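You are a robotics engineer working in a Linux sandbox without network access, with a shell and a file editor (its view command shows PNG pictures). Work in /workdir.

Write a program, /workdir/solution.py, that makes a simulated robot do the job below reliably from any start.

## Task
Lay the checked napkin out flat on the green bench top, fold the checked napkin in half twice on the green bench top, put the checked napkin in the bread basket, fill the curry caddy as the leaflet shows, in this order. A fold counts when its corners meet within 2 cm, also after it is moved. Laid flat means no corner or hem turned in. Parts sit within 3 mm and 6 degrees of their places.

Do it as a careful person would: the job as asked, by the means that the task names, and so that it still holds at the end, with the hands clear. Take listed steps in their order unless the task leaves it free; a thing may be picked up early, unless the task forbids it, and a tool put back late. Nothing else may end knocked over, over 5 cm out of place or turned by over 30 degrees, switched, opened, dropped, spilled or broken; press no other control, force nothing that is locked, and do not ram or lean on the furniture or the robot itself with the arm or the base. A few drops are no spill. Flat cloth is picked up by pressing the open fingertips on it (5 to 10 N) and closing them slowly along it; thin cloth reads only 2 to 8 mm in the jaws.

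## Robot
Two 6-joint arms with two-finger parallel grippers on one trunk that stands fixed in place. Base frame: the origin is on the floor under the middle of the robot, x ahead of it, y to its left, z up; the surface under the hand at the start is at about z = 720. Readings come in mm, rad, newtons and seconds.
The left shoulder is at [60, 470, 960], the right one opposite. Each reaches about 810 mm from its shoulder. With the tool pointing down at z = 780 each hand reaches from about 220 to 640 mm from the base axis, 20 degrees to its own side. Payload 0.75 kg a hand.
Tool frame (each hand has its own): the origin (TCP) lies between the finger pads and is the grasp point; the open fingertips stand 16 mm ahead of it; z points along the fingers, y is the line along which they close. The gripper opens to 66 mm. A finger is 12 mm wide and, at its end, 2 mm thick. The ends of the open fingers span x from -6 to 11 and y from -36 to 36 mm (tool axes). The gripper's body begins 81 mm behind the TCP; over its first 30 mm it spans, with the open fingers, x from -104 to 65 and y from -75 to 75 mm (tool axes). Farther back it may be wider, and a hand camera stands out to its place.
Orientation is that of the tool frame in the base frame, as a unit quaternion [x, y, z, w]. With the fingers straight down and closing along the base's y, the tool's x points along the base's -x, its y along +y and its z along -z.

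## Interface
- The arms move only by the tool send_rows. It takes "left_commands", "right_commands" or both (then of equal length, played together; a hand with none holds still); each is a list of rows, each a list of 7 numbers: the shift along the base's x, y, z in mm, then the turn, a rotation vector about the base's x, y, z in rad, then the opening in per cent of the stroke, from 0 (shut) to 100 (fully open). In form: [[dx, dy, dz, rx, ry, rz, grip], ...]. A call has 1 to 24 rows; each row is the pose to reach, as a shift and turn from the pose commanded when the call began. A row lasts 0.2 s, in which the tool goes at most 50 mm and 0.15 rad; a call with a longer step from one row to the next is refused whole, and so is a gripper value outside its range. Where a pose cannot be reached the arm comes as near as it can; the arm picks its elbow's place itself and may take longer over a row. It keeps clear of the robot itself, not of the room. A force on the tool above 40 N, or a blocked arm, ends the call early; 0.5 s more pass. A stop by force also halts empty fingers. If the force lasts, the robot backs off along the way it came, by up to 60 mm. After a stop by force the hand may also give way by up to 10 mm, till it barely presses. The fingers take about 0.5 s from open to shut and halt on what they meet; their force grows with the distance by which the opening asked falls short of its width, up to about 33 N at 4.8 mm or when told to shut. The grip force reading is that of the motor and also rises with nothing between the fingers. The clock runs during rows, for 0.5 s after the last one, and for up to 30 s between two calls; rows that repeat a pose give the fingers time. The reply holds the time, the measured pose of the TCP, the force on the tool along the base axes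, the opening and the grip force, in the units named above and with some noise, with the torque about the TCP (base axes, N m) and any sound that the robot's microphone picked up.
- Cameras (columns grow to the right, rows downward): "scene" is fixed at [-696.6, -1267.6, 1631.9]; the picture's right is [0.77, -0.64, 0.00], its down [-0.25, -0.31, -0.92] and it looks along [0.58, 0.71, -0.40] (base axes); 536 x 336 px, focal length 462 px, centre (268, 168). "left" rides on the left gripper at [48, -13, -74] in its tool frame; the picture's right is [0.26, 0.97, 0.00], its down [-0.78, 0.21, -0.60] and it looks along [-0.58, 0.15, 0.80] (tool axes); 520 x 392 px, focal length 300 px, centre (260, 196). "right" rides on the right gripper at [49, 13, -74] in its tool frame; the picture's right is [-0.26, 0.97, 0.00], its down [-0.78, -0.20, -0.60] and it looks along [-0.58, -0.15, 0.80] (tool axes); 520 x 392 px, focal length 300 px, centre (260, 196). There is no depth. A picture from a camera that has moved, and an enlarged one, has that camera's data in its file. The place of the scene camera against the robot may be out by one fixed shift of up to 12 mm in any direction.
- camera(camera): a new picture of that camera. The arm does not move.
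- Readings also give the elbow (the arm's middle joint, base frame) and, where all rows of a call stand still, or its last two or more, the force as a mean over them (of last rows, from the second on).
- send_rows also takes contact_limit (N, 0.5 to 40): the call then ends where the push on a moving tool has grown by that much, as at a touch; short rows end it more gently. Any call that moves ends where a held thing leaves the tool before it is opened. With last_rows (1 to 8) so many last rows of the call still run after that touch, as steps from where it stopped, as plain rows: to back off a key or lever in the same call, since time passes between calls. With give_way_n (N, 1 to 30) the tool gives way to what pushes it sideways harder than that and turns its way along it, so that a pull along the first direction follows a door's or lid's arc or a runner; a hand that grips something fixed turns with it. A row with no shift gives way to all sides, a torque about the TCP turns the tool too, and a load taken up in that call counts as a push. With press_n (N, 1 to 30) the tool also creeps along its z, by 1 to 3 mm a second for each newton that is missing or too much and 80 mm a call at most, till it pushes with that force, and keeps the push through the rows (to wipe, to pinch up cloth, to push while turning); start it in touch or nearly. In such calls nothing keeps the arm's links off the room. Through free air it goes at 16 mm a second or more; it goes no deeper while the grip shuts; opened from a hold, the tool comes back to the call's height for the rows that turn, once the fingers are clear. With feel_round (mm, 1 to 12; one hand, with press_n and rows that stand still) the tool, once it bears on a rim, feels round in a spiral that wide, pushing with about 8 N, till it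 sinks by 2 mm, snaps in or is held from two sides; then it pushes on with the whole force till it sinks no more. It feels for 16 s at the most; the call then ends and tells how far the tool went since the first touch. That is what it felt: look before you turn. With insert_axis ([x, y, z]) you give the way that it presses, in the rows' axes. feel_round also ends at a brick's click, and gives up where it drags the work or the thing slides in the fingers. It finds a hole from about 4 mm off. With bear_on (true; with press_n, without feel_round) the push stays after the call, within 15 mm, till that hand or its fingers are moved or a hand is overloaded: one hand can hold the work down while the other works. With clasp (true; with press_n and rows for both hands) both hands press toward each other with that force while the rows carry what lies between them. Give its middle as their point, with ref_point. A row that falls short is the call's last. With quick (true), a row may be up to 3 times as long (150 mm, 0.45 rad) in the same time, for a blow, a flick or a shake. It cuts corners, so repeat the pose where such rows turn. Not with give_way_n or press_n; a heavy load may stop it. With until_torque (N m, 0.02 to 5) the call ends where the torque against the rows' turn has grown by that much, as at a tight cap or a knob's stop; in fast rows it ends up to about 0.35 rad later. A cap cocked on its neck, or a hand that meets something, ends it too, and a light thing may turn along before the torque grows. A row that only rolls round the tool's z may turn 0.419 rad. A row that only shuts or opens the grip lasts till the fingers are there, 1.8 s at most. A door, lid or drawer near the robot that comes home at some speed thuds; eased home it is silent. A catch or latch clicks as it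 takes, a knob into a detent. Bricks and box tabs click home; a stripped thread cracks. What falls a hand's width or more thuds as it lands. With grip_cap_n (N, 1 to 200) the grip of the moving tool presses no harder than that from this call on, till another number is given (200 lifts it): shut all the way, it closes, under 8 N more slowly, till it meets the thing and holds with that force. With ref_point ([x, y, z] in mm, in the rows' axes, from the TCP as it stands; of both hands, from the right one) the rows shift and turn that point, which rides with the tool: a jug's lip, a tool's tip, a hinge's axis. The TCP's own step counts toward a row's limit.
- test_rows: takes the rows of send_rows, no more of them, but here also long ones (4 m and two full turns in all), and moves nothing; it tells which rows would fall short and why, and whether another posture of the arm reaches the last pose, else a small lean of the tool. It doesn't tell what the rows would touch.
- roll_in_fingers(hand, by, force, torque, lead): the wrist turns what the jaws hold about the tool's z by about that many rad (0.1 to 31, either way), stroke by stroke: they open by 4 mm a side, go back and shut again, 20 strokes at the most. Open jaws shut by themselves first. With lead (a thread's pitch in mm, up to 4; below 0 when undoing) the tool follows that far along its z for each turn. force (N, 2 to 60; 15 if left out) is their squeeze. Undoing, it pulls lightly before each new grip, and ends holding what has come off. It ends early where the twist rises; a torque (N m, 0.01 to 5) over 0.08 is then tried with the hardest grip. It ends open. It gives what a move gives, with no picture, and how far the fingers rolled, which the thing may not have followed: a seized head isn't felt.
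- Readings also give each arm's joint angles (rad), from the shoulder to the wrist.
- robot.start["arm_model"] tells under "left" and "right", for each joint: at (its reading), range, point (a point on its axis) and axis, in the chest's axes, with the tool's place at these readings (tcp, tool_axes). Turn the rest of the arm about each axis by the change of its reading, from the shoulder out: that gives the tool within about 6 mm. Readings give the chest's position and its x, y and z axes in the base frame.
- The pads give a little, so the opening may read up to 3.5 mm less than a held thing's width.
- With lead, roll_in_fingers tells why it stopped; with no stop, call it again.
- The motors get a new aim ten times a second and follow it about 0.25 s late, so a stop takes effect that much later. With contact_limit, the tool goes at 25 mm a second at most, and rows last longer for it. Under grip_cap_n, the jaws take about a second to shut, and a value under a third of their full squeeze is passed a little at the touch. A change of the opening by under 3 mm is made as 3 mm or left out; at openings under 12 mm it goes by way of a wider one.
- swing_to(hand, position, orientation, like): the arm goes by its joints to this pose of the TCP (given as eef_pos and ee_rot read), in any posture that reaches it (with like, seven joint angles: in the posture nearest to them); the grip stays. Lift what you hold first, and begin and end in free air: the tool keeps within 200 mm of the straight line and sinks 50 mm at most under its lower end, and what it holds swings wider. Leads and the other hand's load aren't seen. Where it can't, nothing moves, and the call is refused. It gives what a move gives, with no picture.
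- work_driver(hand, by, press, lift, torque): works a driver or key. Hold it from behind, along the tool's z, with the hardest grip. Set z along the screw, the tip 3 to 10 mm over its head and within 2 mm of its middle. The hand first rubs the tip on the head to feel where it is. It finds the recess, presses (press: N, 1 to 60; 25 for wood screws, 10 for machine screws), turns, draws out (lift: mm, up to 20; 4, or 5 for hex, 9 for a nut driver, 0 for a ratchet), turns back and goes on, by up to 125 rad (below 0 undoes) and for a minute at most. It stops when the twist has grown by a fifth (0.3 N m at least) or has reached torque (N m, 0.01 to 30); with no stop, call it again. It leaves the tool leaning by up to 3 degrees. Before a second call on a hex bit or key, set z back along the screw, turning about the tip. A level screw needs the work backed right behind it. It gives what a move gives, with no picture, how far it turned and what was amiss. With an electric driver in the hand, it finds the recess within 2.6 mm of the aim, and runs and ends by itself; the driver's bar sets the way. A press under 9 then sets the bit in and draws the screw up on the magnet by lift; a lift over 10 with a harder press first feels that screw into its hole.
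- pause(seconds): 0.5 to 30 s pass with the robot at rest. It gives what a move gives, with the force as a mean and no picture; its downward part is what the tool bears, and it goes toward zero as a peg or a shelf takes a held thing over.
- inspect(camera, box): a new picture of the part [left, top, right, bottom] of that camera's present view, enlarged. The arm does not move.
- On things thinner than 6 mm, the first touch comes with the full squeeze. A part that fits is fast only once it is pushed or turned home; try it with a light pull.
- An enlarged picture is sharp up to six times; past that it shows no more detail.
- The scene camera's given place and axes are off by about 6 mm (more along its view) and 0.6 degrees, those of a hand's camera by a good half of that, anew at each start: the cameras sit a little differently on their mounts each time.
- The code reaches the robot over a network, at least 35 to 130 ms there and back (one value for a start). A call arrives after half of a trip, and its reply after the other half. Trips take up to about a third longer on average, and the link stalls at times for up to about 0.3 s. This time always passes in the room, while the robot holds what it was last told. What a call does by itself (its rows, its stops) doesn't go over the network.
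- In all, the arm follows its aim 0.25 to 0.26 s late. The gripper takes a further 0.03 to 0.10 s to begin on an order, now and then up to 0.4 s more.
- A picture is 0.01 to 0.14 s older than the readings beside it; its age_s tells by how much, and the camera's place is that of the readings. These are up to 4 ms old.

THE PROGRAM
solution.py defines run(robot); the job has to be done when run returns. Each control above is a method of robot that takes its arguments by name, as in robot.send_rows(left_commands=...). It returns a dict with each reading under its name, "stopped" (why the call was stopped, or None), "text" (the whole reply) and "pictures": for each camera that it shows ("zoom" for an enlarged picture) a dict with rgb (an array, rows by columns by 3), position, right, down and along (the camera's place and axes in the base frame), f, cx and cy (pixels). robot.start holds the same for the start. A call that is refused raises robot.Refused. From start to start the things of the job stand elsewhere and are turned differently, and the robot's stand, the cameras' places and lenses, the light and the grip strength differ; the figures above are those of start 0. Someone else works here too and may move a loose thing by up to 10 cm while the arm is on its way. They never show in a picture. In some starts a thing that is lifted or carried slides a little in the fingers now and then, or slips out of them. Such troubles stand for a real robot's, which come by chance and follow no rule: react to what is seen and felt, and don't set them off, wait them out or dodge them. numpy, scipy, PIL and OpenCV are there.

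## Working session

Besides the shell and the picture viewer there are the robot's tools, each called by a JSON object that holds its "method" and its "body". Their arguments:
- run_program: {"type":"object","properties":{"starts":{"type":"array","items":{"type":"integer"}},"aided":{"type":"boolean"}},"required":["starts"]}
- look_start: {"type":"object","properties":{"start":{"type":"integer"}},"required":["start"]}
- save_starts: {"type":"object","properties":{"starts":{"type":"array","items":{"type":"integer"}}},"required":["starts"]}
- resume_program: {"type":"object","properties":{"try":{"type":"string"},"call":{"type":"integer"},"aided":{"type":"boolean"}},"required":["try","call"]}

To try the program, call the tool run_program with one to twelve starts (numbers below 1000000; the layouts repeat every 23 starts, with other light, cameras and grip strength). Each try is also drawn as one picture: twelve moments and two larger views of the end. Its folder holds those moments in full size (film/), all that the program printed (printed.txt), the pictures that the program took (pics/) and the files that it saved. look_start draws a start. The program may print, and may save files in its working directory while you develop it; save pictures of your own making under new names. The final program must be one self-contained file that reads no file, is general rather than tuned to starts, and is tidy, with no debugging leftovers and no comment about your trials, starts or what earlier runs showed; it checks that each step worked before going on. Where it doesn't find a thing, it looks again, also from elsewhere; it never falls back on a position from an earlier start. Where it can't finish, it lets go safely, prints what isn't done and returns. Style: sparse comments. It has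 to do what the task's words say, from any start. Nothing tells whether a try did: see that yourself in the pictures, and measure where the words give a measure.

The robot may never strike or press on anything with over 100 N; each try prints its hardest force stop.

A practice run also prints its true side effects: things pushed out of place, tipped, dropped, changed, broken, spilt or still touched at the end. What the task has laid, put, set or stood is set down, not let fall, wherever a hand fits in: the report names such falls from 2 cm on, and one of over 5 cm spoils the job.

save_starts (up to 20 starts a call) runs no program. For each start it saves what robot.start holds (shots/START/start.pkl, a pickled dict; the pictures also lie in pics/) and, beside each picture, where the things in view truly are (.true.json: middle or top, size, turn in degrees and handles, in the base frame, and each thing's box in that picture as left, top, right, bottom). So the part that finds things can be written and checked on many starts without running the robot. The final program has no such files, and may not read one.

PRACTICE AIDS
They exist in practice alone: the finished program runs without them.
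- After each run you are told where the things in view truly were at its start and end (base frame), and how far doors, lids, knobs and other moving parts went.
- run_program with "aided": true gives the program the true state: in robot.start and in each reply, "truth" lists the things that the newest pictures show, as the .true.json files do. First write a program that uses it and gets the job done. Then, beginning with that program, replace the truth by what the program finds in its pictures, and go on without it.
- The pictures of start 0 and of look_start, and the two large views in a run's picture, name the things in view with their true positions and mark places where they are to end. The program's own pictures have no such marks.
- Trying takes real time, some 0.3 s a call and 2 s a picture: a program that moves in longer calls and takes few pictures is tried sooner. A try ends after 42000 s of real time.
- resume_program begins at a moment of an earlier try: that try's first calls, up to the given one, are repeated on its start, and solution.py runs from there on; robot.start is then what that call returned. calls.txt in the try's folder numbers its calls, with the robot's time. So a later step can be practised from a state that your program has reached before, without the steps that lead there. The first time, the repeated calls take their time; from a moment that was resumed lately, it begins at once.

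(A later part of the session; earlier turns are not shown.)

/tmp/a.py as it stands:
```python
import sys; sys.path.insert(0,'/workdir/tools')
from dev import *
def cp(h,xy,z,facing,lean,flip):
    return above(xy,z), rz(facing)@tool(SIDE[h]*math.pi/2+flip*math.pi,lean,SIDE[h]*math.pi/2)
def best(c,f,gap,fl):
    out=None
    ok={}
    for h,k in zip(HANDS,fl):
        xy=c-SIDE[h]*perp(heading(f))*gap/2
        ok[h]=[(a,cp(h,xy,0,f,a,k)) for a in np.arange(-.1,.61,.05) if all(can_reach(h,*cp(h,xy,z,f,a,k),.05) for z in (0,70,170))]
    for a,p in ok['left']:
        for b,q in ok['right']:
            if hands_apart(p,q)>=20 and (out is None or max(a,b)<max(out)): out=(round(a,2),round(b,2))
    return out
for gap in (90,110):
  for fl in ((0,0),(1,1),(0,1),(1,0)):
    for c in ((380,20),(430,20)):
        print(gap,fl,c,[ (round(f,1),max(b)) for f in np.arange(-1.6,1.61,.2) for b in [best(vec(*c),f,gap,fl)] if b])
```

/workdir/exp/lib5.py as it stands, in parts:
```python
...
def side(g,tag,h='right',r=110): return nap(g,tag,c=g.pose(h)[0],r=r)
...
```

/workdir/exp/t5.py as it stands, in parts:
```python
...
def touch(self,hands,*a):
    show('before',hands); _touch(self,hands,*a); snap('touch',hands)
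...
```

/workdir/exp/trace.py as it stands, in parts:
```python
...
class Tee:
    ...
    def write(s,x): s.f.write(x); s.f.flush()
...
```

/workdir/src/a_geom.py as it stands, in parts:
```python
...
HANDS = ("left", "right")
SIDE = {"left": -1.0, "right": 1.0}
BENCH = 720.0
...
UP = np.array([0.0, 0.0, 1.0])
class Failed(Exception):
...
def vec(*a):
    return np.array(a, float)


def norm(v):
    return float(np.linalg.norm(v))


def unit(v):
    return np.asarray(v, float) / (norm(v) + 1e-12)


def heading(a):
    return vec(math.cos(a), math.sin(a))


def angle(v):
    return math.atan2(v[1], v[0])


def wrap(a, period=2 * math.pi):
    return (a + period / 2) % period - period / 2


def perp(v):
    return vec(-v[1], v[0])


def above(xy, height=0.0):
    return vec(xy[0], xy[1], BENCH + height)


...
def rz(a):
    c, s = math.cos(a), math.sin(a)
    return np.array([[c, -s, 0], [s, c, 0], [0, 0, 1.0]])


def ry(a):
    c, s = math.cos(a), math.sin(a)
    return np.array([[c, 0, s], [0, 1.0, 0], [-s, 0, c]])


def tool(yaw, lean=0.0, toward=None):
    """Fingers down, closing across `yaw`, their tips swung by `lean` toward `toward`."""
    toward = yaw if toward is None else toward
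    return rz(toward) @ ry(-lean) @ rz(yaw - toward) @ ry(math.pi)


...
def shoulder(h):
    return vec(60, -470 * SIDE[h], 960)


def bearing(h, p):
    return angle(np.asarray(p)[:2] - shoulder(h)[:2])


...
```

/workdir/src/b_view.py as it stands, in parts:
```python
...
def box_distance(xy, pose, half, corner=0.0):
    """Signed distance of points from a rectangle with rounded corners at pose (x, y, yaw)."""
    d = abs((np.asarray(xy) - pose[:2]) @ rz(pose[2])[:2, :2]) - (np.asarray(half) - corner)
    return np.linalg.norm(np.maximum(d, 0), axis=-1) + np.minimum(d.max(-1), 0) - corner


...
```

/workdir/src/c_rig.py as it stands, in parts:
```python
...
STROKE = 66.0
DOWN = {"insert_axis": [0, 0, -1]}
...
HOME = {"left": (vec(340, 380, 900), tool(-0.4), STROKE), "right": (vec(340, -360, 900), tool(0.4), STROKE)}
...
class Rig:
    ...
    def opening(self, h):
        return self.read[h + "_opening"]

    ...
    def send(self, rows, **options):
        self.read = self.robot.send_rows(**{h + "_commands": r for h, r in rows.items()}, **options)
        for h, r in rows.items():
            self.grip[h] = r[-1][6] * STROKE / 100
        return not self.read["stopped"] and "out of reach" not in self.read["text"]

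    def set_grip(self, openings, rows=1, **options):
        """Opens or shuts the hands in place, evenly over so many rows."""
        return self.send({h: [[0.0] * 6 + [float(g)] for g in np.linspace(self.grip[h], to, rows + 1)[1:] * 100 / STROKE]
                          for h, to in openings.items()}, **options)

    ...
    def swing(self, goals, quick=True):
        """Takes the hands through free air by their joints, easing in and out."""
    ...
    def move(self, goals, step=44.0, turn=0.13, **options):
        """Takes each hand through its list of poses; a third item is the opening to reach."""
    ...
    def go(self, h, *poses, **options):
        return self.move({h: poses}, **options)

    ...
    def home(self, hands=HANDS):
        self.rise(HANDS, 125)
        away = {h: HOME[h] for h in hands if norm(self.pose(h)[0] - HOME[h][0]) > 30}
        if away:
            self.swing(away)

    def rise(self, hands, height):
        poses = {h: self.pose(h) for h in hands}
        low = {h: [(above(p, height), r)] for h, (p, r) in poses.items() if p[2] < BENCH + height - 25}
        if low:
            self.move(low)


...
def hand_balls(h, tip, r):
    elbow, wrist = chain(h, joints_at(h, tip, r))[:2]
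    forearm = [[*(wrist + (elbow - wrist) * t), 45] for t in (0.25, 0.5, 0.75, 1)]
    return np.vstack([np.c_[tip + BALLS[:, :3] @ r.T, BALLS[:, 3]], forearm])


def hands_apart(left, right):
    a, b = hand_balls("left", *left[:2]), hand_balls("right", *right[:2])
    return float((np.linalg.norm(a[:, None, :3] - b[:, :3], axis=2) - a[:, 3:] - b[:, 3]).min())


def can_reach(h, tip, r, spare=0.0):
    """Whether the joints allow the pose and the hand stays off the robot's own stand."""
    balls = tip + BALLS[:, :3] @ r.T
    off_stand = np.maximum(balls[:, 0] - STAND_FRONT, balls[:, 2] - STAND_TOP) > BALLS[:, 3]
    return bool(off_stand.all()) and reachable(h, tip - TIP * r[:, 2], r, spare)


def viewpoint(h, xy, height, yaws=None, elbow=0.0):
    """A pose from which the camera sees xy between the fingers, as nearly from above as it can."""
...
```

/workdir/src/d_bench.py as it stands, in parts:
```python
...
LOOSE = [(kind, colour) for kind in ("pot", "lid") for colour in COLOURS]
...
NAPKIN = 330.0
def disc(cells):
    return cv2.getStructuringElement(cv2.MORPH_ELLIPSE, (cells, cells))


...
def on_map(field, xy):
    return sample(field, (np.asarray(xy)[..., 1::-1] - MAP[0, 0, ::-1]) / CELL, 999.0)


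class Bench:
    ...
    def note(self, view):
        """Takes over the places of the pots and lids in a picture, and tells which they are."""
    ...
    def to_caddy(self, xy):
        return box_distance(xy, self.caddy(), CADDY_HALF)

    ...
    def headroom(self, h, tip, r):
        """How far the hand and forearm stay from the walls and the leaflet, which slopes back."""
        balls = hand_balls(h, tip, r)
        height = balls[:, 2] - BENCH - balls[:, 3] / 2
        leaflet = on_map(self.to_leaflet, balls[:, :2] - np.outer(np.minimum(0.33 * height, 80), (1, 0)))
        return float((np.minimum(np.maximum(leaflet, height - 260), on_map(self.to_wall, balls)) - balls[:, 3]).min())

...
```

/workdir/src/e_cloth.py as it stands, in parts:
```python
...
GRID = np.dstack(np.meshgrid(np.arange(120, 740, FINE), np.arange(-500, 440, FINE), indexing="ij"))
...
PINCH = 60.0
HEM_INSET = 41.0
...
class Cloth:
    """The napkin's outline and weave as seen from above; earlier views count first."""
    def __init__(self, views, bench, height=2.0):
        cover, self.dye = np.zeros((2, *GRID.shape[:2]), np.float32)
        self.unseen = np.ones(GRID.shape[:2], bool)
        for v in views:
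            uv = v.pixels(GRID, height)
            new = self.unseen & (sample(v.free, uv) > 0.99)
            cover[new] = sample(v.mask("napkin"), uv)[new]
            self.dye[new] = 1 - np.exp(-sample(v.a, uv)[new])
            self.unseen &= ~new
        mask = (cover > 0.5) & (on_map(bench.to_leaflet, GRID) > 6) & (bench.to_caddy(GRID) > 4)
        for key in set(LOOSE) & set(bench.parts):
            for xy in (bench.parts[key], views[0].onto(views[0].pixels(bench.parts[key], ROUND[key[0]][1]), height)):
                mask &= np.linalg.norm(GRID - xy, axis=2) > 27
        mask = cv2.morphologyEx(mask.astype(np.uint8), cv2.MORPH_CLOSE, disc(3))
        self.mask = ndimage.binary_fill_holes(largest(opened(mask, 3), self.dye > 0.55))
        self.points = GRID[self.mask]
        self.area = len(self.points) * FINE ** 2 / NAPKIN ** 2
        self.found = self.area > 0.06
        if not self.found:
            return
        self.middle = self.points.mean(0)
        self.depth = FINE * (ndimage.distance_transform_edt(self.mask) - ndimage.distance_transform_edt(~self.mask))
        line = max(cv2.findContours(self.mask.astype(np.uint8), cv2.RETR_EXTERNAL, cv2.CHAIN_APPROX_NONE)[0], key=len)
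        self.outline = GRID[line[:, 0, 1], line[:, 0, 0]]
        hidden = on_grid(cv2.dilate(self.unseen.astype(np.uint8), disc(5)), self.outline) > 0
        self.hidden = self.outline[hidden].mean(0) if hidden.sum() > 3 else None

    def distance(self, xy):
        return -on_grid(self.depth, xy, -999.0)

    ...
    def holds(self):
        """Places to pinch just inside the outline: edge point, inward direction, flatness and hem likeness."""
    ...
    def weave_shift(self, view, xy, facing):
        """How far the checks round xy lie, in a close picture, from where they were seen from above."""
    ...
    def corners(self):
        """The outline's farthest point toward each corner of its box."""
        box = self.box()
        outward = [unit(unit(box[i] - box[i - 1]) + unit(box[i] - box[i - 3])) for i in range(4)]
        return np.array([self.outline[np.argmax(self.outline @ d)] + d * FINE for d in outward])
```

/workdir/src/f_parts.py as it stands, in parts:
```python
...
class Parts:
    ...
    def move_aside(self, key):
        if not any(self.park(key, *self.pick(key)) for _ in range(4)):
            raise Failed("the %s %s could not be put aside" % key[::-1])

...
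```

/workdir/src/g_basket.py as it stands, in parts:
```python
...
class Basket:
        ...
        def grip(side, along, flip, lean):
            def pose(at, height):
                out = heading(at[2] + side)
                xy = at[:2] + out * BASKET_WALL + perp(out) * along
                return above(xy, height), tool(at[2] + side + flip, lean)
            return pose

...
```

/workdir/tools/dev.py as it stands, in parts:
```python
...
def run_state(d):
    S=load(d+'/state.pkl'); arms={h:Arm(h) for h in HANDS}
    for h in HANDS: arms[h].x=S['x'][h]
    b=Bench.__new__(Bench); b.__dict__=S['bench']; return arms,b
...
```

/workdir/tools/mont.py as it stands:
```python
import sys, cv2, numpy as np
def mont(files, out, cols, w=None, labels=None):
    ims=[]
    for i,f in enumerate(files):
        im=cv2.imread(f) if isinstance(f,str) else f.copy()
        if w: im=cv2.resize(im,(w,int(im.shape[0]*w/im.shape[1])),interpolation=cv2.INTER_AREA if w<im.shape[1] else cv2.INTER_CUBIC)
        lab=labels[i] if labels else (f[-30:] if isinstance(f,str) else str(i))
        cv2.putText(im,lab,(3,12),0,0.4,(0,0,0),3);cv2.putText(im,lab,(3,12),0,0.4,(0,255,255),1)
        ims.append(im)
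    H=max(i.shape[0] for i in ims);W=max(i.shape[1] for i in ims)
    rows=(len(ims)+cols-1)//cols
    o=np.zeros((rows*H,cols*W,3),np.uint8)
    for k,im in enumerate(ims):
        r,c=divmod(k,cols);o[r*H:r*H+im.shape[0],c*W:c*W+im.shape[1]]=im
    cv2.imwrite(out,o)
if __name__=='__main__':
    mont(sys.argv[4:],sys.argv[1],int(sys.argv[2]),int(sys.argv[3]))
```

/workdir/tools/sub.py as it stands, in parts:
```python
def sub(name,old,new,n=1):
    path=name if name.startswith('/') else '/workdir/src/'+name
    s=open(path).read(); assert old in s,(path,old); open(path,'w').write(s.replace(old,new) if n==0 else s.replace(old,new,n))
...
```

```bash
cd /workdir && cat >> /tmp/a.py <<'E'
E
python3 - <<'E'
import re
s=open('/tmp/a.py').read().split('for gap in')[0]
s+='''
F=np.arange(-1.6,0.01,.1)
print(' '*16,' '.join('%4.1f'%f for f in F))
for x in (370,390,410,430):
  for y in (-20,20,60):
    for fl in ((1,1),(1,0)):
        print('%3d %3d'%(x,y),fl,' ',' '.join('%4.2f'%max(b) if b else '  . ' for f in F for b in [best(vec(x,y),f,100,fl)]))
'''
open('/tmp/b.py','w').write(s)
E
python3 /tmp/b.py
```

```text
                 -1.6 -1.5 -1.4 -1.3 -1.2 -1.1 -1.0 -0.9 -0.8 -0.7 -0.6 -0.5 -0.4 -0.3 -0.2 -0.1  0.0
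370 -20 (1, 1)     .    .    .    .    .    .    .  0.25 0.30   .    .    .  0.30 0.25 0.25 0.25 0.25
370 -20 (1, 0)     .    .    .    .    .    .    .    .  0.40 0.45 0.45 0.45 0.40 0.40 0.40 0.40 0.40
370  20 (1, 1)     .    .    .  0.30 0.25 0.25 0.25 0.25 0.25   .    .    .    .  0.25 0.25 0.25 0.25
370  20 (1, 0)     .    .    .    .    .  0.40 0.40 0.40 0.40 0.40 0.40 0.40 0.40 0.40 0.40 0.40 0.40
370  60 (1, 1)   0.25 0.25 0.25 0.25 0.25 0.25 0.25 0.25 0.25 0.45   .    .    .  0.25 0.25 0.25 0.25
370  60 (1, 0)     .    .    .  0.40 0.40 0.40 0.40 0.40 0.40 0.40 0.40 0.40 0.40 0.40 0.40 0.40 0.40
390 -20 (1, 1)     .    .    .    .    .    .    .    .    .    .    .    .  0.25 0.25 0.25 0.25 0.25
390 -20 (1, 0)     .    .    .    .    .    .    .    .    .  0.40 0.40 0.40 0.40 0.40 0.40 0.40 0.40
390  20 (1, 1)     .    .  0.50 0.45 0.40 0.30 0.25 0.25 0.30   .    .    .  0.35 0.25 0.25 0.25 0.25
390  20 (1, 0)     .    .    .    .    .  0.55 0.45 0.40 0.40 0.40 0.40 0.40 0.40 0.40 0.40 0.40 0.40
390  60 (1, 1)   0.35 0.30 0.25 0.25 0.25 0.25 0.25 0.25 0.25   .    .    .    .  0.25 0.25 0.25 0.25
390  60 (1, 0)     .    .  0.50 0.50 0.40 0.40 0.40 0.40 0.40 0.40 0.40 0.40 0.40 0.40 0.40 0.40 0.40
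410 -20 (1, 1)     .    .    .    .    .    .    .    .    .    .    .    .  0.25 0.25 0.25 0.25 0.25
410 -20 (1, 0)     .    .    .    .    .    .    .    .    .    .  0.40 0.40 0.40 0.40 0.40 0.40 0.40
410  20 (1, 1)     .    .    .    .    .  0.55 0.45 0.25 0.40   .    .    .  0.25 0.25 0.25 0.25 0.25
410  20 (1, 0)     .    .    .    .    .    .    .    .  0.40 0.40 0.40 0.40 0.40 0.40 0.40 0.40 0.40
410  60 (1, 1)   0.45 0.40 0.40 0.30 0.25 0.25 0.25 0.25 0.30   .    .    .  0.45 0.25 0.25 0.25 0.25
410  60 (1, 0)     .    .    .  0.55 0.50 0.45 0.40 0.40 0.40 0.40 0.40 0.40 0.40 0.40 0.40 0.40 0.40
430 -20 (1, 1)     .    .    .    .    .    .    .    .    .    .    .  0.35 0.25 0.25 0.25 0.25 0.25
430 -20 (1, 0)     .    .    .    .    .    .    .    .    .    .    .  0.40 0.40 0.40 0.40 0.40 0.40
430  20 (1, 1)     .    .    .    .    .    .    .    .    .    .    .    .  0.25 0.25 0.25 0.25 0.25
430  20 (1, 0)     .    .    .    .    .    .    .    .    .  0.40 0.40 0.40 0.40 0.40 0.40 0.40 0.40
430  60 (1, 1)     .  0.50 0.50 0.45 0.40 0.35 0.25 0.25 0.40   .    .    .  0.35 0.25 0.25 0.25 0.25
430  60 (1, 0)     .    .    .    .    .  0.60 0.50 0.40 0.40 0.40 0.40 0.40 0.40 0.40 0.40 0.40 0.40
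```

```bash
cd /workdir && cp -r src src_024 && cat > src/h_napkin.py <<'E'


# ---------------------------------------------------------------- holding the napkin

# how much cloth stands in the jaws on each side of a pinch
RIDGE = 21.0
NARROW = 100.0
LEANS = sorted(np.arange(-0.3, 0.56, 0.05), key=abs)


class Slipped(Exception):
    pass


def side_by_side(middle, facing, gap):
    return {h: (middle - SIDE[h] * perp(heading(facing)) * gap / 2, facing) for h in HANDS}


class Hold:
    """One hand or both, set to pinch at their spots (xy, facing) and from then on moved as one.

    The jaws close along `facing`. Tilt swings the tips that way, lean swings them toward the other hand,
    and a hand that is `turned` has its camera on the inner side."""

    def __init__(self, rig, spots, turned=()):
        self.rig, self.spots, self.turned = rig, spots, turned
        self.hands = list(spots)
        self.floor = {h: 0.0 for h in spots}
        self.leans = self.leans_for(spots)
        first, last = spots[self.hands[0]], spots[self.hands[-1]]
        self.middle, self.gap = (first[0] + last[0]) / 2, norm(first[0] - last[0])
        self.facing = angle(-perp(first[0] - last[0])) if self.gap else first[1]

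    def pose(self, h, xy, facing, height, lean, tilt=0.0):
        inward = SIDE[h] * math.pi / 2
        r = rz(facing) @ ry(-tilt) @ tool(inward + math.pi * (h in self.turned), lean, inward)
        return above(xy, height + self.floor[h] + 7 * abs(math.sin(lean))), r

    def leans_for(self, spots):
        """The least leans at which the hands reach these spots and stay clear of each other."""
        def fits(h, lean):
            return all(can_reach(h, *self.pose(h, *spots[h], z, lean), 0.05) for z in (0, 70))

        leans = {h: next((a for a in LEANS if fits(h, a)), None) for h in spots}
        if None in leans.values():
            return None
        while len(spots) == 2 and hands_apart(*[self.pose(h, *spots[h], 0, leans[h]) for h in HANDS]) < 20:
            free = [h for h in HANDS if leans[h] < 0.53 - 0.1 * (h in self.turned) and fits(h, leans[h] + 0.05)]
            if not free:
                return None
            leans[min(free, key=leans.get)] += 0.05
        return leans

    def poses(self, middle, height, facing=0.0, tilt=0.0):
        """The hands' poses at a stop, tilted or leant otherwise where they would not reach it."""
        changes = sorted(itertools.product(np.arange(-0.8, 0.81, 0.05), np.arange(0, 0.6, 0.1)),
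                         key=lambda c: abs(c[0] - tilt) + 2 * c[1])
        spots, out = side_by_side(middle, facing, self.gap), {}
        for h, lean in self.leans.items():
            poses = (self.pose(h, *spots[h], height, lean + more, a) for a, more in [(tilt, 0)] + changes)
            out[h] = next((p for p in poses if can_reach(h, *p, 0.03) and hand_balls(h, *p)[:9, 2].min() > BENCH + 42),
                          self.pose(h, *spots[h], height, lean))
        return out

    def check(self):
        if min(self.rig.opening(h) for h in self.hands) < 0.7:
            raise Slipped

    def carry(self, *stops, **options):
        """Goes through stops of (middle, height, facing, tilt)."""
        poses = [self.poses(*stop) for stop in stops]
        arrived = self.rig.move({h: [p[h] for p in poses] for h in self.hands}, **options)
        self.check()
        return arrived

    def span(self):
        return norm(self.rig.pose("left")[0] - self.rig.pose("right")[0])

    def stretch(self, stop, most):
        """Draws the hands apart till the cloth between them is taut."""
        self.gap += 8
        self.carry(stop)
        if self.span() > self.gap - 6 and self.gap < most:
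            self.gap = most
            self.carry(stop, step=5, contact_limit=5)
        self.gap = self.span() - 4

    def approach(self, cloth=None):
        """Brings the open fingertips down to their spots; on a flat cloth they aim by its checks."""
        rig, spots = self.rig, dict(self.spots)

        def at(h, height, apart=0.0):
            xy, facing = spots[h]
            return (*self.pose(h, xy + unit(xy - self.middle) * apart, facing, height, self.leans[h]), PINCH)

        ready = {h: at(h, 110, 45) if can_reach(h, *at(h, 110, 45)[:2]) else at(h, 90) for h in spots}
        if not rig.swing(ready):
            rig.home()
            rig.swing(ready)
        rig.move({h: [at(h, 60), at(h, 35)] for h in spots})
        if cloth:
            spots = {h: (xy + cloth.weave_shift(rig.look(h), xy, facing), facing) for h, (xy, facing) in spots.items()}
            rig.move({h: [at(h, 26)] for h in spots})
        rig.move({h: [at(h, z) for z in (17, 8, 4)] for h in spots})

    def pinch(self, cloth=None, press=12, toward=0, rows=4):
        """Presses the fingertips on the cloth, closes them slowly and lifts it a little.

        With toward = 1 or -1 the finger on that side stays where it is and the other one comes to it."""
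        rig = self.rig
        self.approach(cloth)
        rig.touch(self.hands, press)
        closing = {h: [[*(heading(facing) * toward * (PINCH - w) / 2), 0, 0, 0, 0, w * 100 / STROKE]
                       for w in (*np.linspace(PINCH, 14, rows + 1)[1:], 0)] for h, (_, facing) in self.spots.items()}
        if not rig.send(closing, press_n=press, grip_cap_n=200, **DOWN):
            rig.set_grip({h: 0 for h in self.hands}, press_n=press, **DOWN)
        for h in self.hands:
            self.floor[h] = np.clip(rig.pose(h)[0][2] - self.pose(h, *self.spots[h], 1, self.leans[h])[0][2], -7, 7)
        self.middle = self.middle + heading(self.facing) * toward * PINCH / 2
        rig.send({h: [[0, 0, z, 0, 0, 0, 0] for z in (20, 38, 55)] for h in self.hands})
        self.check()

    def lay_edge(self, end, facing, way, floor=0.0, draw=15.0, tilt=0.45, back=8.0):
        """Sets down the edge that the hands draw along `way`, and opens them on it, which lays the ridge out.

        They go back a little as they sink, so that the rim below the jaws is not turned under."""
        rig, ahead = self.rig, way * heading(facing)
        self.carry(*[(end + ahead * d, floor + z, facing, way * tilt * share) for d, z, share in
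                     ((-26, 34, 1), (-22, 25, 1), (-22 - back / 2, 15, 1), (-22 - back, 6, 1), (-12, 5, 0.5), (0, 4, 0))], step=14)
        rig.touch(self.hands, 6, 5)
        steps = [(w / 2 + draw * t, w) for w, t in ((14, 0), (26, 0.1), (38, 0.2), (48, 0.4), (48, 0.7), (48, 1))]
        rig.send({h: [[*(ahead * d), 0, 0, 0, 0, w * 100 / STROKE] for d, w in steps] for h in self.hands}, press_n=6, **DOWN)

    def lay_fold(self, end, facing):
        """Lays down the halves that hang from the jaws, drawing their fold toward the robot, and lets go."""
        rig, ahead = self.rig, heading(facing)
        self.carry((end + ahead * 152, 162, facing, 0.1), step=26)
        self.carry(*[(end + ahead * d, z, facing, tilt) for d, z, tilt in
                     ((146, 146, 0.15), (115, 120, 0.2), (70, 78, 0.3), (22, 32, 0.35), (0, 12, 0.4))], step=20)
        rig.set_grip({h: 22 for h in self.hands})
        poses = {h: rig.pose(h) for h in self.hands}
        rig.move({h: [(p - 28 * r[:, 2], r), (p - 28 * r[:, 2] + 70 * UP, r)] for h, (p, r) in poses.items()}, step=22)


# ---------------------------------------------------------------- the napkin's part of the job

class Napkin:
    def __init__(self, rig, bench, parts, basket):
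        self.rig, self.bench, self.parts, self.basket = rig, bench, parts, basket
        self.work = bench.work
        self.side = 1 if self.work[1] > -10 else -1
        self.chance = np.random.default_rng(0)
        self.laid_toward = 0

    def look(self, xy=None):
        """Sees the napkin from above, from more than one place if a finger hides part of it."""
        rig, bench = self.rig, self.bench
        xy = self.work if xy is None else xy
        rig.rise(HANDS, 100)
        rig.part()
        views, cloth = [], None
        for shift in ((0, 0), (0, 200), (0, -150), (-120, 0)):
            aim = xy + shift if cloth is None or not cloth.found else cloth.middle + 0.6 * (cloth.hidden - cloth.middle)
            goals = {"left": viewpoint("left", aim, 560, (1.6, 1.3), 0.85), "right": HOME["right"]}
            if not rig.swing(goals):
                rig.swing(goals, quick=False)
            whole = rig.look("left")
            bench.note(whole)
            views += [rig.look("left", [70, 65, 410, 321]), whole]
            cloth = Cloth(views, bench)
            if cloth.found and cloth.hidden is None:
                break
        if not cloth.found:
            raise Failed("the napkin was not found")
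        bench.cloth = cloth
        return cloth

    def drop(self):
        """Lowers whatever cloth the hands still hold and lets it go."""
        rig = self.rig
        holding = [h for h in HANDS if rig.grip[h] < 10 and rig.opening(h) > 0.7]
        if holding:
            poses = {h: rig.pose(h) for h in HANDS}
            rig.move({h: [(above(p, 12 if h in holding else max(p[2] - BENCH - 400, 60)), r)]
                      for h, (p, r) in poses.items() if rig.grip[h] < 10}, step=30)
        rig.set_grip({h: max(rig.grip[h], 45) for h in HANDS})

    # ------------------------------------------------------------ making room

    def in_the_way(self, cloth):
        parts = self.bench.parts
        return [k for k in LOOSE if k in parts and
                (box_distance(parts[k], np.r_[self.work, 0], NAPKIN / 2) < 65 or cloth.distance(parts[k]) < 45)]

    def pull(self, cloth, goal):
        """Draws the napkin along the bench by its middle."""
        xy = GRID.reshape(-1, 2)[np.argmax(np.minimum(cloth.depth, 50) - 0.1 * np.linalg.norm(GRID - goal, axis=2))]
        goal = xy + goal - cloth.middle
        h = "left" if xy[1] + goal[1] > 0 else "right"
        hold = Hold(self.rig, {h: (xy, bearing(h, xy) - SIDE[h] * math.pi / 2)})
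        if not hold.leans:
            raise Failed("the napkin is out of reach")
        try:
            hold.pinch()
            hold.carry((goal, 35, hold.facing), step=25)
        except Slipped:
            pass
        self.drop()

    def make_room(self, cloth):
        """Clears the work place of pots and lids, first drawing the napkin off any that it touches or hides."""
        parts = self.bench.parts
        for turn in range(5):
            missing = [k for k in LOOSE if k not in parts]
            touching = [parts[k] for k in LOOSE if k in parts and cloth.distance(parts[k]) < 33]
            if (missing or touching) and turn < 2:
                away = unit(cloth.middle - np.mean(touching, 0)) if touching else vec(0.4, -0.9)
                self.pull(cloth, np.clip(cloth.middle + 90 * away, self.work - 60, self.work + 60))
            elif self.in_the_way(cloth):
                self.rig.home(["right"])
                for key in self.in_the_way(cloth):
                    self.parts.move_aside(key)
            else:
                break
            cloth = self.look()
        return cloth

    # ------------------------------------------------------------ laying it flat

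    def has_headroom(self, hold):
        return all(self.bench.headroom(h, *hold.pose(h, *spot, 0, hold.leans[h])) > 8 for h, spot in hold.spots.items())

    def hem_hold(self, cloth, whim):
        """A hold to lift the napkin by, far apart on one hem with little cloth outside it, and that hem's side."""
        edge, inward, flat, hem = cloth.holds()
        spot = edge + HEM_INSET * inward
        i, j = [k.ravel() for k in np.indices((len(edge),) * 2)]
        line = spot[i] - spot[j]
        gap = np.linalg.norm(line, axis=1)
        keep = (gap > 115) & (gap < 330) & (line[:, 1] > -0.4 * gap)
        i, j, gap, ahead = i[keep], j[keep], gap[keep], line[keep, ::-1] * vec(1, -1) / gap[keep, None]
        square = [(inward[k] * ahead).sum(1) for k in (i, j)]
        keep = (square[0] * square[1] > 0) & (np.minimum(abs(square[0]), abs(square[1])) > 0.45)
        i, j, gap, ahead, out = i[keep], j[keep], gap[keep], ahead[keep], -np.sign(square[0][keep])
        points = cloth.points[::1 + len(cloth.points) // 250]
        outside = ((points @ ahead.T - (spot[i] * ahead).sum(1)) * out > HEM_INSET + 6).mean(0)
        worth = (0.3 + hem + 0.2 * flat) * np.exp(whim * np.cos(np.arctan2(*inward.T) + self.chance.uniform(0, 7)))
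        score = gap ** 1.5 * np.sqrt(worth[i] * worth[j] * abs(square[0] * square[1])[keep]) * (1 - 3 * outside)
        score *= 1 - 0.35 * (ahead[:, 0] * out * self.laid_toward > 0.7)
        failed = set()
        for k in np.argsort(-score):
            spots = {h: (spot[n], angle(-inward[n] * out[k])) for h, n in zip(HANDS, (i[k], j[k]))}
            tried = [("left", i[k], out[k]), ("right", j[k], out[k]), (i[k] // 3, j[k] // 3)]
            if score[k] < 0 or len(failed) > 400:
                break
            if failed.intersection(tried):
                continue
            alone = [t for t in tried[:2] if not Hold(self.rig, {t[0]: spots[t[0]]}).leans]
            hold = None if alone else Hold(self.rig, spots)
            if hold and hold.leans and self.has_headroom(hold):
                return hold, out[k]
            failed.update(alone or tried[2:])
        return None

    def spread(self, hold, way):
        """Lifts the napkin by a hem, lets it hang taut and lays it down ahead (way 1) or toward the robot."""
        hold.pinch()
        hang = vec(350, self.work[1])
        hold.carry(*[(hold.middle + (hang - hold.middle) * t, z, hold.facing * (1 - t))
                     for t, z in ((0.12, 85), (0.35, 150), (0.7, 240), (0.9, 300), (1, 330))], step=36)
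        hold.stretch((hang, 330), 330)
        ahead = vec(way, 0)
        end = vec(max(self.work[0], 412) if way > 0 else self.work[0], self.work[1]) + ahead * 88
        hold.leans = hold.leans_for(side_by_side(end + ahead * 42 if way > 0 else hang, 0.0, hold.gap)) or hold.leans
        first = end - ahead * (min(265.0, end[0] - 222) if way > 0 else 265.0)
        hold.carry((first, 305), step=32)
        hold.carry((first + ahead * 14, 268), (first + ahead * 60, 222, 0, 0.1 * way), (end - ahead * 75, 70, 0, 0.35 * way), step=26)
        hold.lay_edge(end, 0.0, way)
        self.laid_toward = way

    def unfold(self, cloth, turn):
        if self.in_the_way(cloth):
            cloth = self.make_room(cloth)
        plan = self.hem_hold(cloth, min(0.08 * turn, 0.5))
        if plan:
            self.spread(*plan)
        else:
            self.pull(cloth, self.work)

    # ------------------------------------------------------------ folding

    def fold(self, hold, place, turn):
        """Lifts a pinched middle line, so that the halves hang together, and lays them down turned."""
        end = place - 58 * heading(turn)
        hold.carry((hold.middle, 110, hold.facing), (hold.middle, 175, hold.facing),
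                   *[(hold.middle + (end + 152 * heading(turn) - hold.middle) * t, 175, hold.facing + (turn - hold.facing) * t)
                     for t in (0.25, 0.5, 0.75)], step=24, turn=0.09)
        hold.lay_fold(end, turn)

    def first_fold(self, cloth):
        hold = Hold(self.rig, side_by_side(cloth.corners().mean(0), wrap(cloth.turn(), math.pi / 2), 240))
        hold.pinch(cloth)
        self.fold(hold, vec(390, 50 * self.side), 0.6 * self.side)

    def second_fold(self, cloth):
        facing = wrap(cloth.turn(), math.pi)
        hold = Hold(self.rig, side_by_side(cloth.corners().mean(0), facing, NARROW), ["left" if facing < 0 else "right"])
        hold.pinch(cloth, press=25, rows=8)
        self.fold(hold, vec(375, 95), 0.0)

    def stow(self, cloth):
        """Takes the folded napkin near its second fold and lays it in the basket."""
        facing = wrap(cloth.turn(), math.pi / 2)
        ahead, middle = heading(facing), cloth.corners().mean(0)
        spot = middle + ahead * (((cloth.outline - middle) @ ahead).min() + HEM_INSET)
        hold = Hold(self.rig, side_by_side(spot, facing, NARROW), HANDS)
        hold.pinch(press=25, toward=1, rows=8)
        hold.carry((hold.middle + 25 * ahead, 85, facing), (hold.middle + 70 * ahead, 130, facing),
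                   (hold.middle + 70 * ahead, 165, facing), step=22)
        centre, facing = self.bench.basket[:2], wrap(self.bench.basket[2], math.pi / 2)
        ahead = heading(facing)
        end = centre - 21 * ahead
        hold.carry((end + 92 * ahead, 165, facing), step=24)
        hold.carry(*[(end + d * ahead, z, facing, -tilt) for d, z, tilt in ((92, 118, 0), (86, 104, 0.1), (58, 70, 0.2))], step=16)
        hold.lay_edge(end, facing, -1, floor=6, draw=4, tilt=0.3)
E
python3 - <<'E'
import sys; sys.path.insert(0,'/workdir/tools')
from sub import *
help(sub)
E
cat tools/sub.py
```

```text
Help on function sub in module sub:

sub(name, old, new, n=1)

def sub(name,old,new,n=1):
    path=name if name.startswith('/') else '/workdir/src/'+name
    s=open(path).read(); assert old in s,(path,old); open(path,'w').write(s.replace(old,new) if n==0 else s.replace(old,new,n))
def between(name,a,b,new):
    path=name if name.startswith('/') else '/workdir/src/'+name
    s=open(path).read(); i=s.index(a); j=len(s) if b is None else s.index(b,i); open(path,'w').write(s[:i]+new+s[j:])
```

```bash
cd /workdir && python3 - <<'E'
import sys; sys.path.insert(0,'/workdir/tools')
from sub import *
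sub('c_rig.py','''    def rise(self, hands, height):''','''    def part(self):
        """Takes the hands away from each other, so that they can swing freely."""
        poses = {h: self.pose(h) for h in HANDS}
        if hands_apart(*poses.values()) < 60:
            self.move({h: [(p + 70 * unit(shoulder(h) - p), r)] for h, (p, r) in poses.items()})

    def rise(self, hands, height):''')
sub('c_rig.py','''        self.rise(HANDS, 125)
        away''','''        self.rise(HANDS, 125)
        self.part()
        away''')
sub('e_cloth.py','''cv2.dilate(self.unseen.astype(np.uint8), disc(5))''','''cv2.dilate((self.unseen & (GRID[..., 0] > bench.front + 8)).astype(np.uint8), disc(5))''')
sub('h_napkin.py','end = centre - 21 * ahead','end = centre - 16 * ahead')
E
cat > /tmp/a.py <<'E'
import sys; sys.path.insert(0,'/workdir/tools')
from dev import *
for turned in (HANDS,['left'],['right']):
  for pick in ((335,95),(335,120)):
    h=Hold(None,side_by_side(vec(*pick),0,100),turned); print(turned,pick,h.leans and {k:round(v,2) for k,v in h.leans.items()})
  if not h.leans: continue
  for c in ((365,-90),(365,-110),(365,-140),(340,-140)):
    c=vec(*c); end=c-(16,0); o=[]
    for d,z,t in ((92,165,0),(92,118,0),(86,104,-.1),(58,70,-.2),(26,40,-.3),(30,12,-.3),(0,10,0),(-28,6,0)):
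        P=h.poses(end+(d,0),z,0,t); ok=all(can_reach(k,*p) for k,p in P.items())
        B=np.vstack([hand_balls(k,*p) for k,p in P.items()]); rim=(np.hypot(box_distance(B[:,:2],np.r_[c,0],108),np.maximum(B[:,2]-750,0))-B[:,3]).min()
        o.append('%s%.2f/%.2f a%d r%d'%('' if ok else 'X',P['left'][1][0,2],-P['left'][1][1,2],hands_apart(*P.values()),rim))
    print('  ',c,' | '.join(o))
for s in range(12):
    for r in ('019','020'):
        d=f'/workdir/runs/{r}_start{s+(12 if r=="020" else 0)}'
        if os.path.exists(d+'/state.pkl'):
            a,b=run_state(d); 
            def clear(c,t,half):
                g=np.dstack(np.meshgrid(np.linspace(-1,1,9)*half[0],np.linspace(-1,1,17)*half[1])).reshape(-1,2)@rz(t)[:2,:2].T+c
                return int(b.to_caddy(g).min()),int(on_map(b.to_leaflet,g).min()),int(g[:,0].min()-b.front)
            print(d[-11:],b.front,b.work,b.basket,'strip',clear(vec(390,50),.6,(82,165)),'mirror',clear(vec(390,-50),-.6,(82,165)),'quarter',clear(vec(375,95),0,(82,82)))
E
python3 /tmp/a.py | sed 's/np.float64//g'
```

```text
('left', 'right') (335, 95) {'left': (0.25), 'right': (0.2)}
('left', 'right') (335, 120) {'left': (0.2), 'right': (0.25)}
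   [365. -90.] 0.19/0.20 a24 r145 | 0.15/0.20 a23 r98 | 0.10/0.20 a24 r82 | -0.10/0.20 a22 r57 | -0.19/0.20 a22 r41 | -0.15/0.20 a23 r31 | 0.00/0.20 a21 r32 | 0.00/0.20 a21 r24
   [ 365. -110.] 0.29/0.20 a22 r145 | 0.24/0.20 a23 r98 | 0.19/0.20 a22 r82 | 0.05/0.20 a23 r57 | -0.10/0.20 a24 r41 | 0.00/0.20 a22 r31 | 0.00/0.20 a21 r32 | 0.00/0.20 a21 r24
   [ 365. -140.] 0.51/0.20 a24 r140 | 0.28/0.30 a34 r98 | 0.24/0.30 a34 r82 | 0.24/0.20 a22 r57 | 0.15/0.20 a22 r41 | 0.24/0.20 a24 r31 | 0.10/0.20 a22 r32 | 0.00/0.20 a21 r24
   [ 340. -140.] 0.24/0.30 a35 r145 | 0.34/0.20 a21 r98 | 0.29/0.20 a21 r82 | 0.15/0.20 a21 r57 | 0.05/0.20 a21 r41 | 0.10/0.20 a21 r31 | 0.00/0.20 a21 r32 | 0.00/0.20 a21 r24
['left'] (335, 95) {'left': (0.4), 'right': (0.35)}
['left'] (335, 120) {'left': (0.35), 'right': (0.4)}
   [365. -90.] 0.00/0.34 a24 r142 | 0.00/0.34 a24 r96 | -0.09/0.34 a24 r80 | -0.19/0.34 a24 r56 | -0.28/0.34 a24 r32 | -0.28/0.34 a24 r21 | 0.00/0.34 a24 r22 | 0.00/0.34 a24 r21
   [ 365. -110.] 0.09/0.34 a24 r142 | 0.05/0.34 a24 r96 | 0.00/0.34 a24 r80 | -0.14/0.34 a24 r56 | -0.23/0.34 a24 r32 | -0.19/0.34 a24 r21 | 0.00/0.34 a24 r22 | 0.00/0.34 a24 r21
   [ 365. -140.] 0.28/0.34 a23 r142 | 0.23/0.34 a24 r96 | 0.19/0.34 a23 r80 | 0.05/0.34 a24 r56 | -0.05/0.34 a24 r32 | 0.00/0.34 a23 r21 | 0.00/0.34 a24 r22 | 0.00/0.34 a24 r21
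   [ 340. -140.] 0.19/0.34 a26 r142 | 0.09/0.34 a24 r96 | 0.09/0.34 a26 r80 | -0.09/0.34 a24 r56 | -0.19/0.34 a24 r32 | -0.09/0.34 a26 r21 | 0.00/0.34 a24 r22 | 0.00/0.34 a24 r21
['right'] (335, 95) {'left': (0.4), 'right': (0.35)}
['right'] (335, 120) {'left': (0.35), 'right': (0.4)}
   [365. -90.] 0.00/0.34 a23 r143 | 0.00/0.34 a23 r96 | -0.09/0.34 a23 r81 | -0.19/0.34 a23 r56 | -0.28/0.34 a23 r33 | -0.28/0.34 a23 r23 | 0.00/0.34 a23 r23 | 0.00/0.34 a23 r23
   [ 365. -110.] 0.09/0.34 a23 r145 | 0.05/0.34 a23 r97 | 0.00/0.34 a23 r83 | -0.14/0.34 a23 r57 | -0.23/0.34 a23 r34 | -0.19/0.34 a23 r23 | 0.00/0.34 a23 r23 | 0.00/0.34 a23 r23
   [ 365. -140.] 0.28/0.34 a22 r142 | 0.23/0.34 a23 r98 | 0.19/0.34 a22 r83 | 0.05/0.34 a23 r57 | -0.05/0.34 a23 r37 | 0.00/0.34 a22 r24 | 0.00/0.34 a23 r23 | 0.00/0.34 a23 r23
   [ 340. -140.] 0.19/0.34 a25 r144 | 0.09/0.34 a23 r98 | 0.09/0.34 a25 r83 | -0.09/0.34 a23 r57 | -0.19/0.34 a23 r35 | -0.09/0.34 a25 r23 | 0.00/0.34 a23 r23 | 0.00/0.34 a23 r23
/019_start0 160.0 [380.  20.] [ 428.69 -306.77    1.56] strip (79, 112, 69) mirror (176, 90, 69) quarter (131, 107, 133)
020_start12 196.0 [395.  20.] [ 386.49 -312.35    1.59] strip (151, 199, 33) mirror (181, 163, 33) quarter (122, 184, 97)
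/019_start1 248.0 [425.  20.] [ 424.43 -307.81    0.01] strip (139, 154, -18) mirror (164, 111, -18) quarter (104, 195, 45)
020_start13 248.0 [420.  20.] [ 509.9  -310.53    1.54] strip (200, 259, -18) mirror (259, 214, -18) quarter (205, 263, 45)
/019_start2 200.0 [380.  20.] [ 486.38 -250.25   -0.57] strip (254, 250, 29) mirror (350, 213, 29) quarter (304, 227, 93)
020_start14 196.0 [395.  20.] [ 433.12 -310.15   -0.01] strip (191, 204, 33) mirror (227, 174, 33) quarter (167, 180, 97)
/019_start3 196.0 [380.  20.] [ 478.07 -326.52    1.54] strip (169, 209, 33) mirror (244, 164, 33) quarter (187, 219, 97)
020_start15 252.0 [425.  20.] [ 397.93 -310.03    1.54] strip (238, 235, -22) mirror (255, 193, -22) quarter (197, 227, 41)
/019_start4 248.0 [425.  20.] [ 417.24 -269.82    0.18] strip (182, 224, -18) mirror (199, 198, -18) quarter (141, 192, 45)
020_start16 252.0 [425.  20.] [ 385.99 -308.33   -0.01] strip (171, 216, -22) mirror (234, 173, -22) quarter (178, 215, 41)
/019_start5 160.0 [380.  20.] [ 414.06 -309.95    0.01] strip (31, 102, 69) mirror (130, 58, 69) quarter (85, 143, 133)
020_start17 244.0 [415.  20.] [ 422.33 -308.43    1.54] strip (122, 184, -14) mirror (160, 140, -14) quarter (104, 189, 49)
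/019_start6 200.0 [380.  20.] [ 441.59 -311.02    1.58] strip (143, 178, 29) mirror (197, 157, 29) quarter (143, 148, 93)
020_start18 248.0 [420.  20.] [ 409.87 -308.56    0.  ] strip (293, 314, -18) mirror (327, 278, -18) quarter (269, 283, 45)
/019_start7 200.0 [380. -50.] [ 370.07 -236.85    0.37] strip (90, 214, 29) mirror (88, 169, 29) quarter (59, 223, 93)
020_start19 244.0 [415.  20.] [ 466.25 -310.74   -0.11] strip (108, 268, -14) mirror (133, 223, -14) quarter (72, 264, 49)
/019_start8 252.0 [430.  20.] [ 393.24 -309.48   -0.01] strip (108, 259, -22) mirror (133, 214, -22) quarter (74, 271, 41)
020_start20 192.0 [395.  20.] [ 446.74 -310.75    1.56] strip (156, 228, 37) mirror (211, 187, 37) quarter (156, 215, 101)
/019_start9 256.0 [435.  20.] [ 540.2  -322.13    1.03] strip (101, 212, -26) mirror (149, 183, -26) quarter (99, 185, 37)
020_start21 244.0 [415.  20.] [ 403.01 -313.54    1.58] strip (141, 204, -14) mirror (222, 174, -14) quarter (177, 180, 49)
019_start10 244.0 [425.  10.] [ 518.1  -316.2     0.01] strip (70, 141, -14) mirror (97, 96, -14) quarter (43, 171, 49)
020_start22 244.0 [415.  15.] [ 425.49 -317.3     0.04] strip (141, 241, -14) mirror (159, 197, -14) quarter (99, 263, 49)
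019_start11 188.0 [380.   0.] [ 442.3  -334.48    0.03] strip (90, 225, 41) mirror (122, 184, 41) quarter (63, 215, 105)
```

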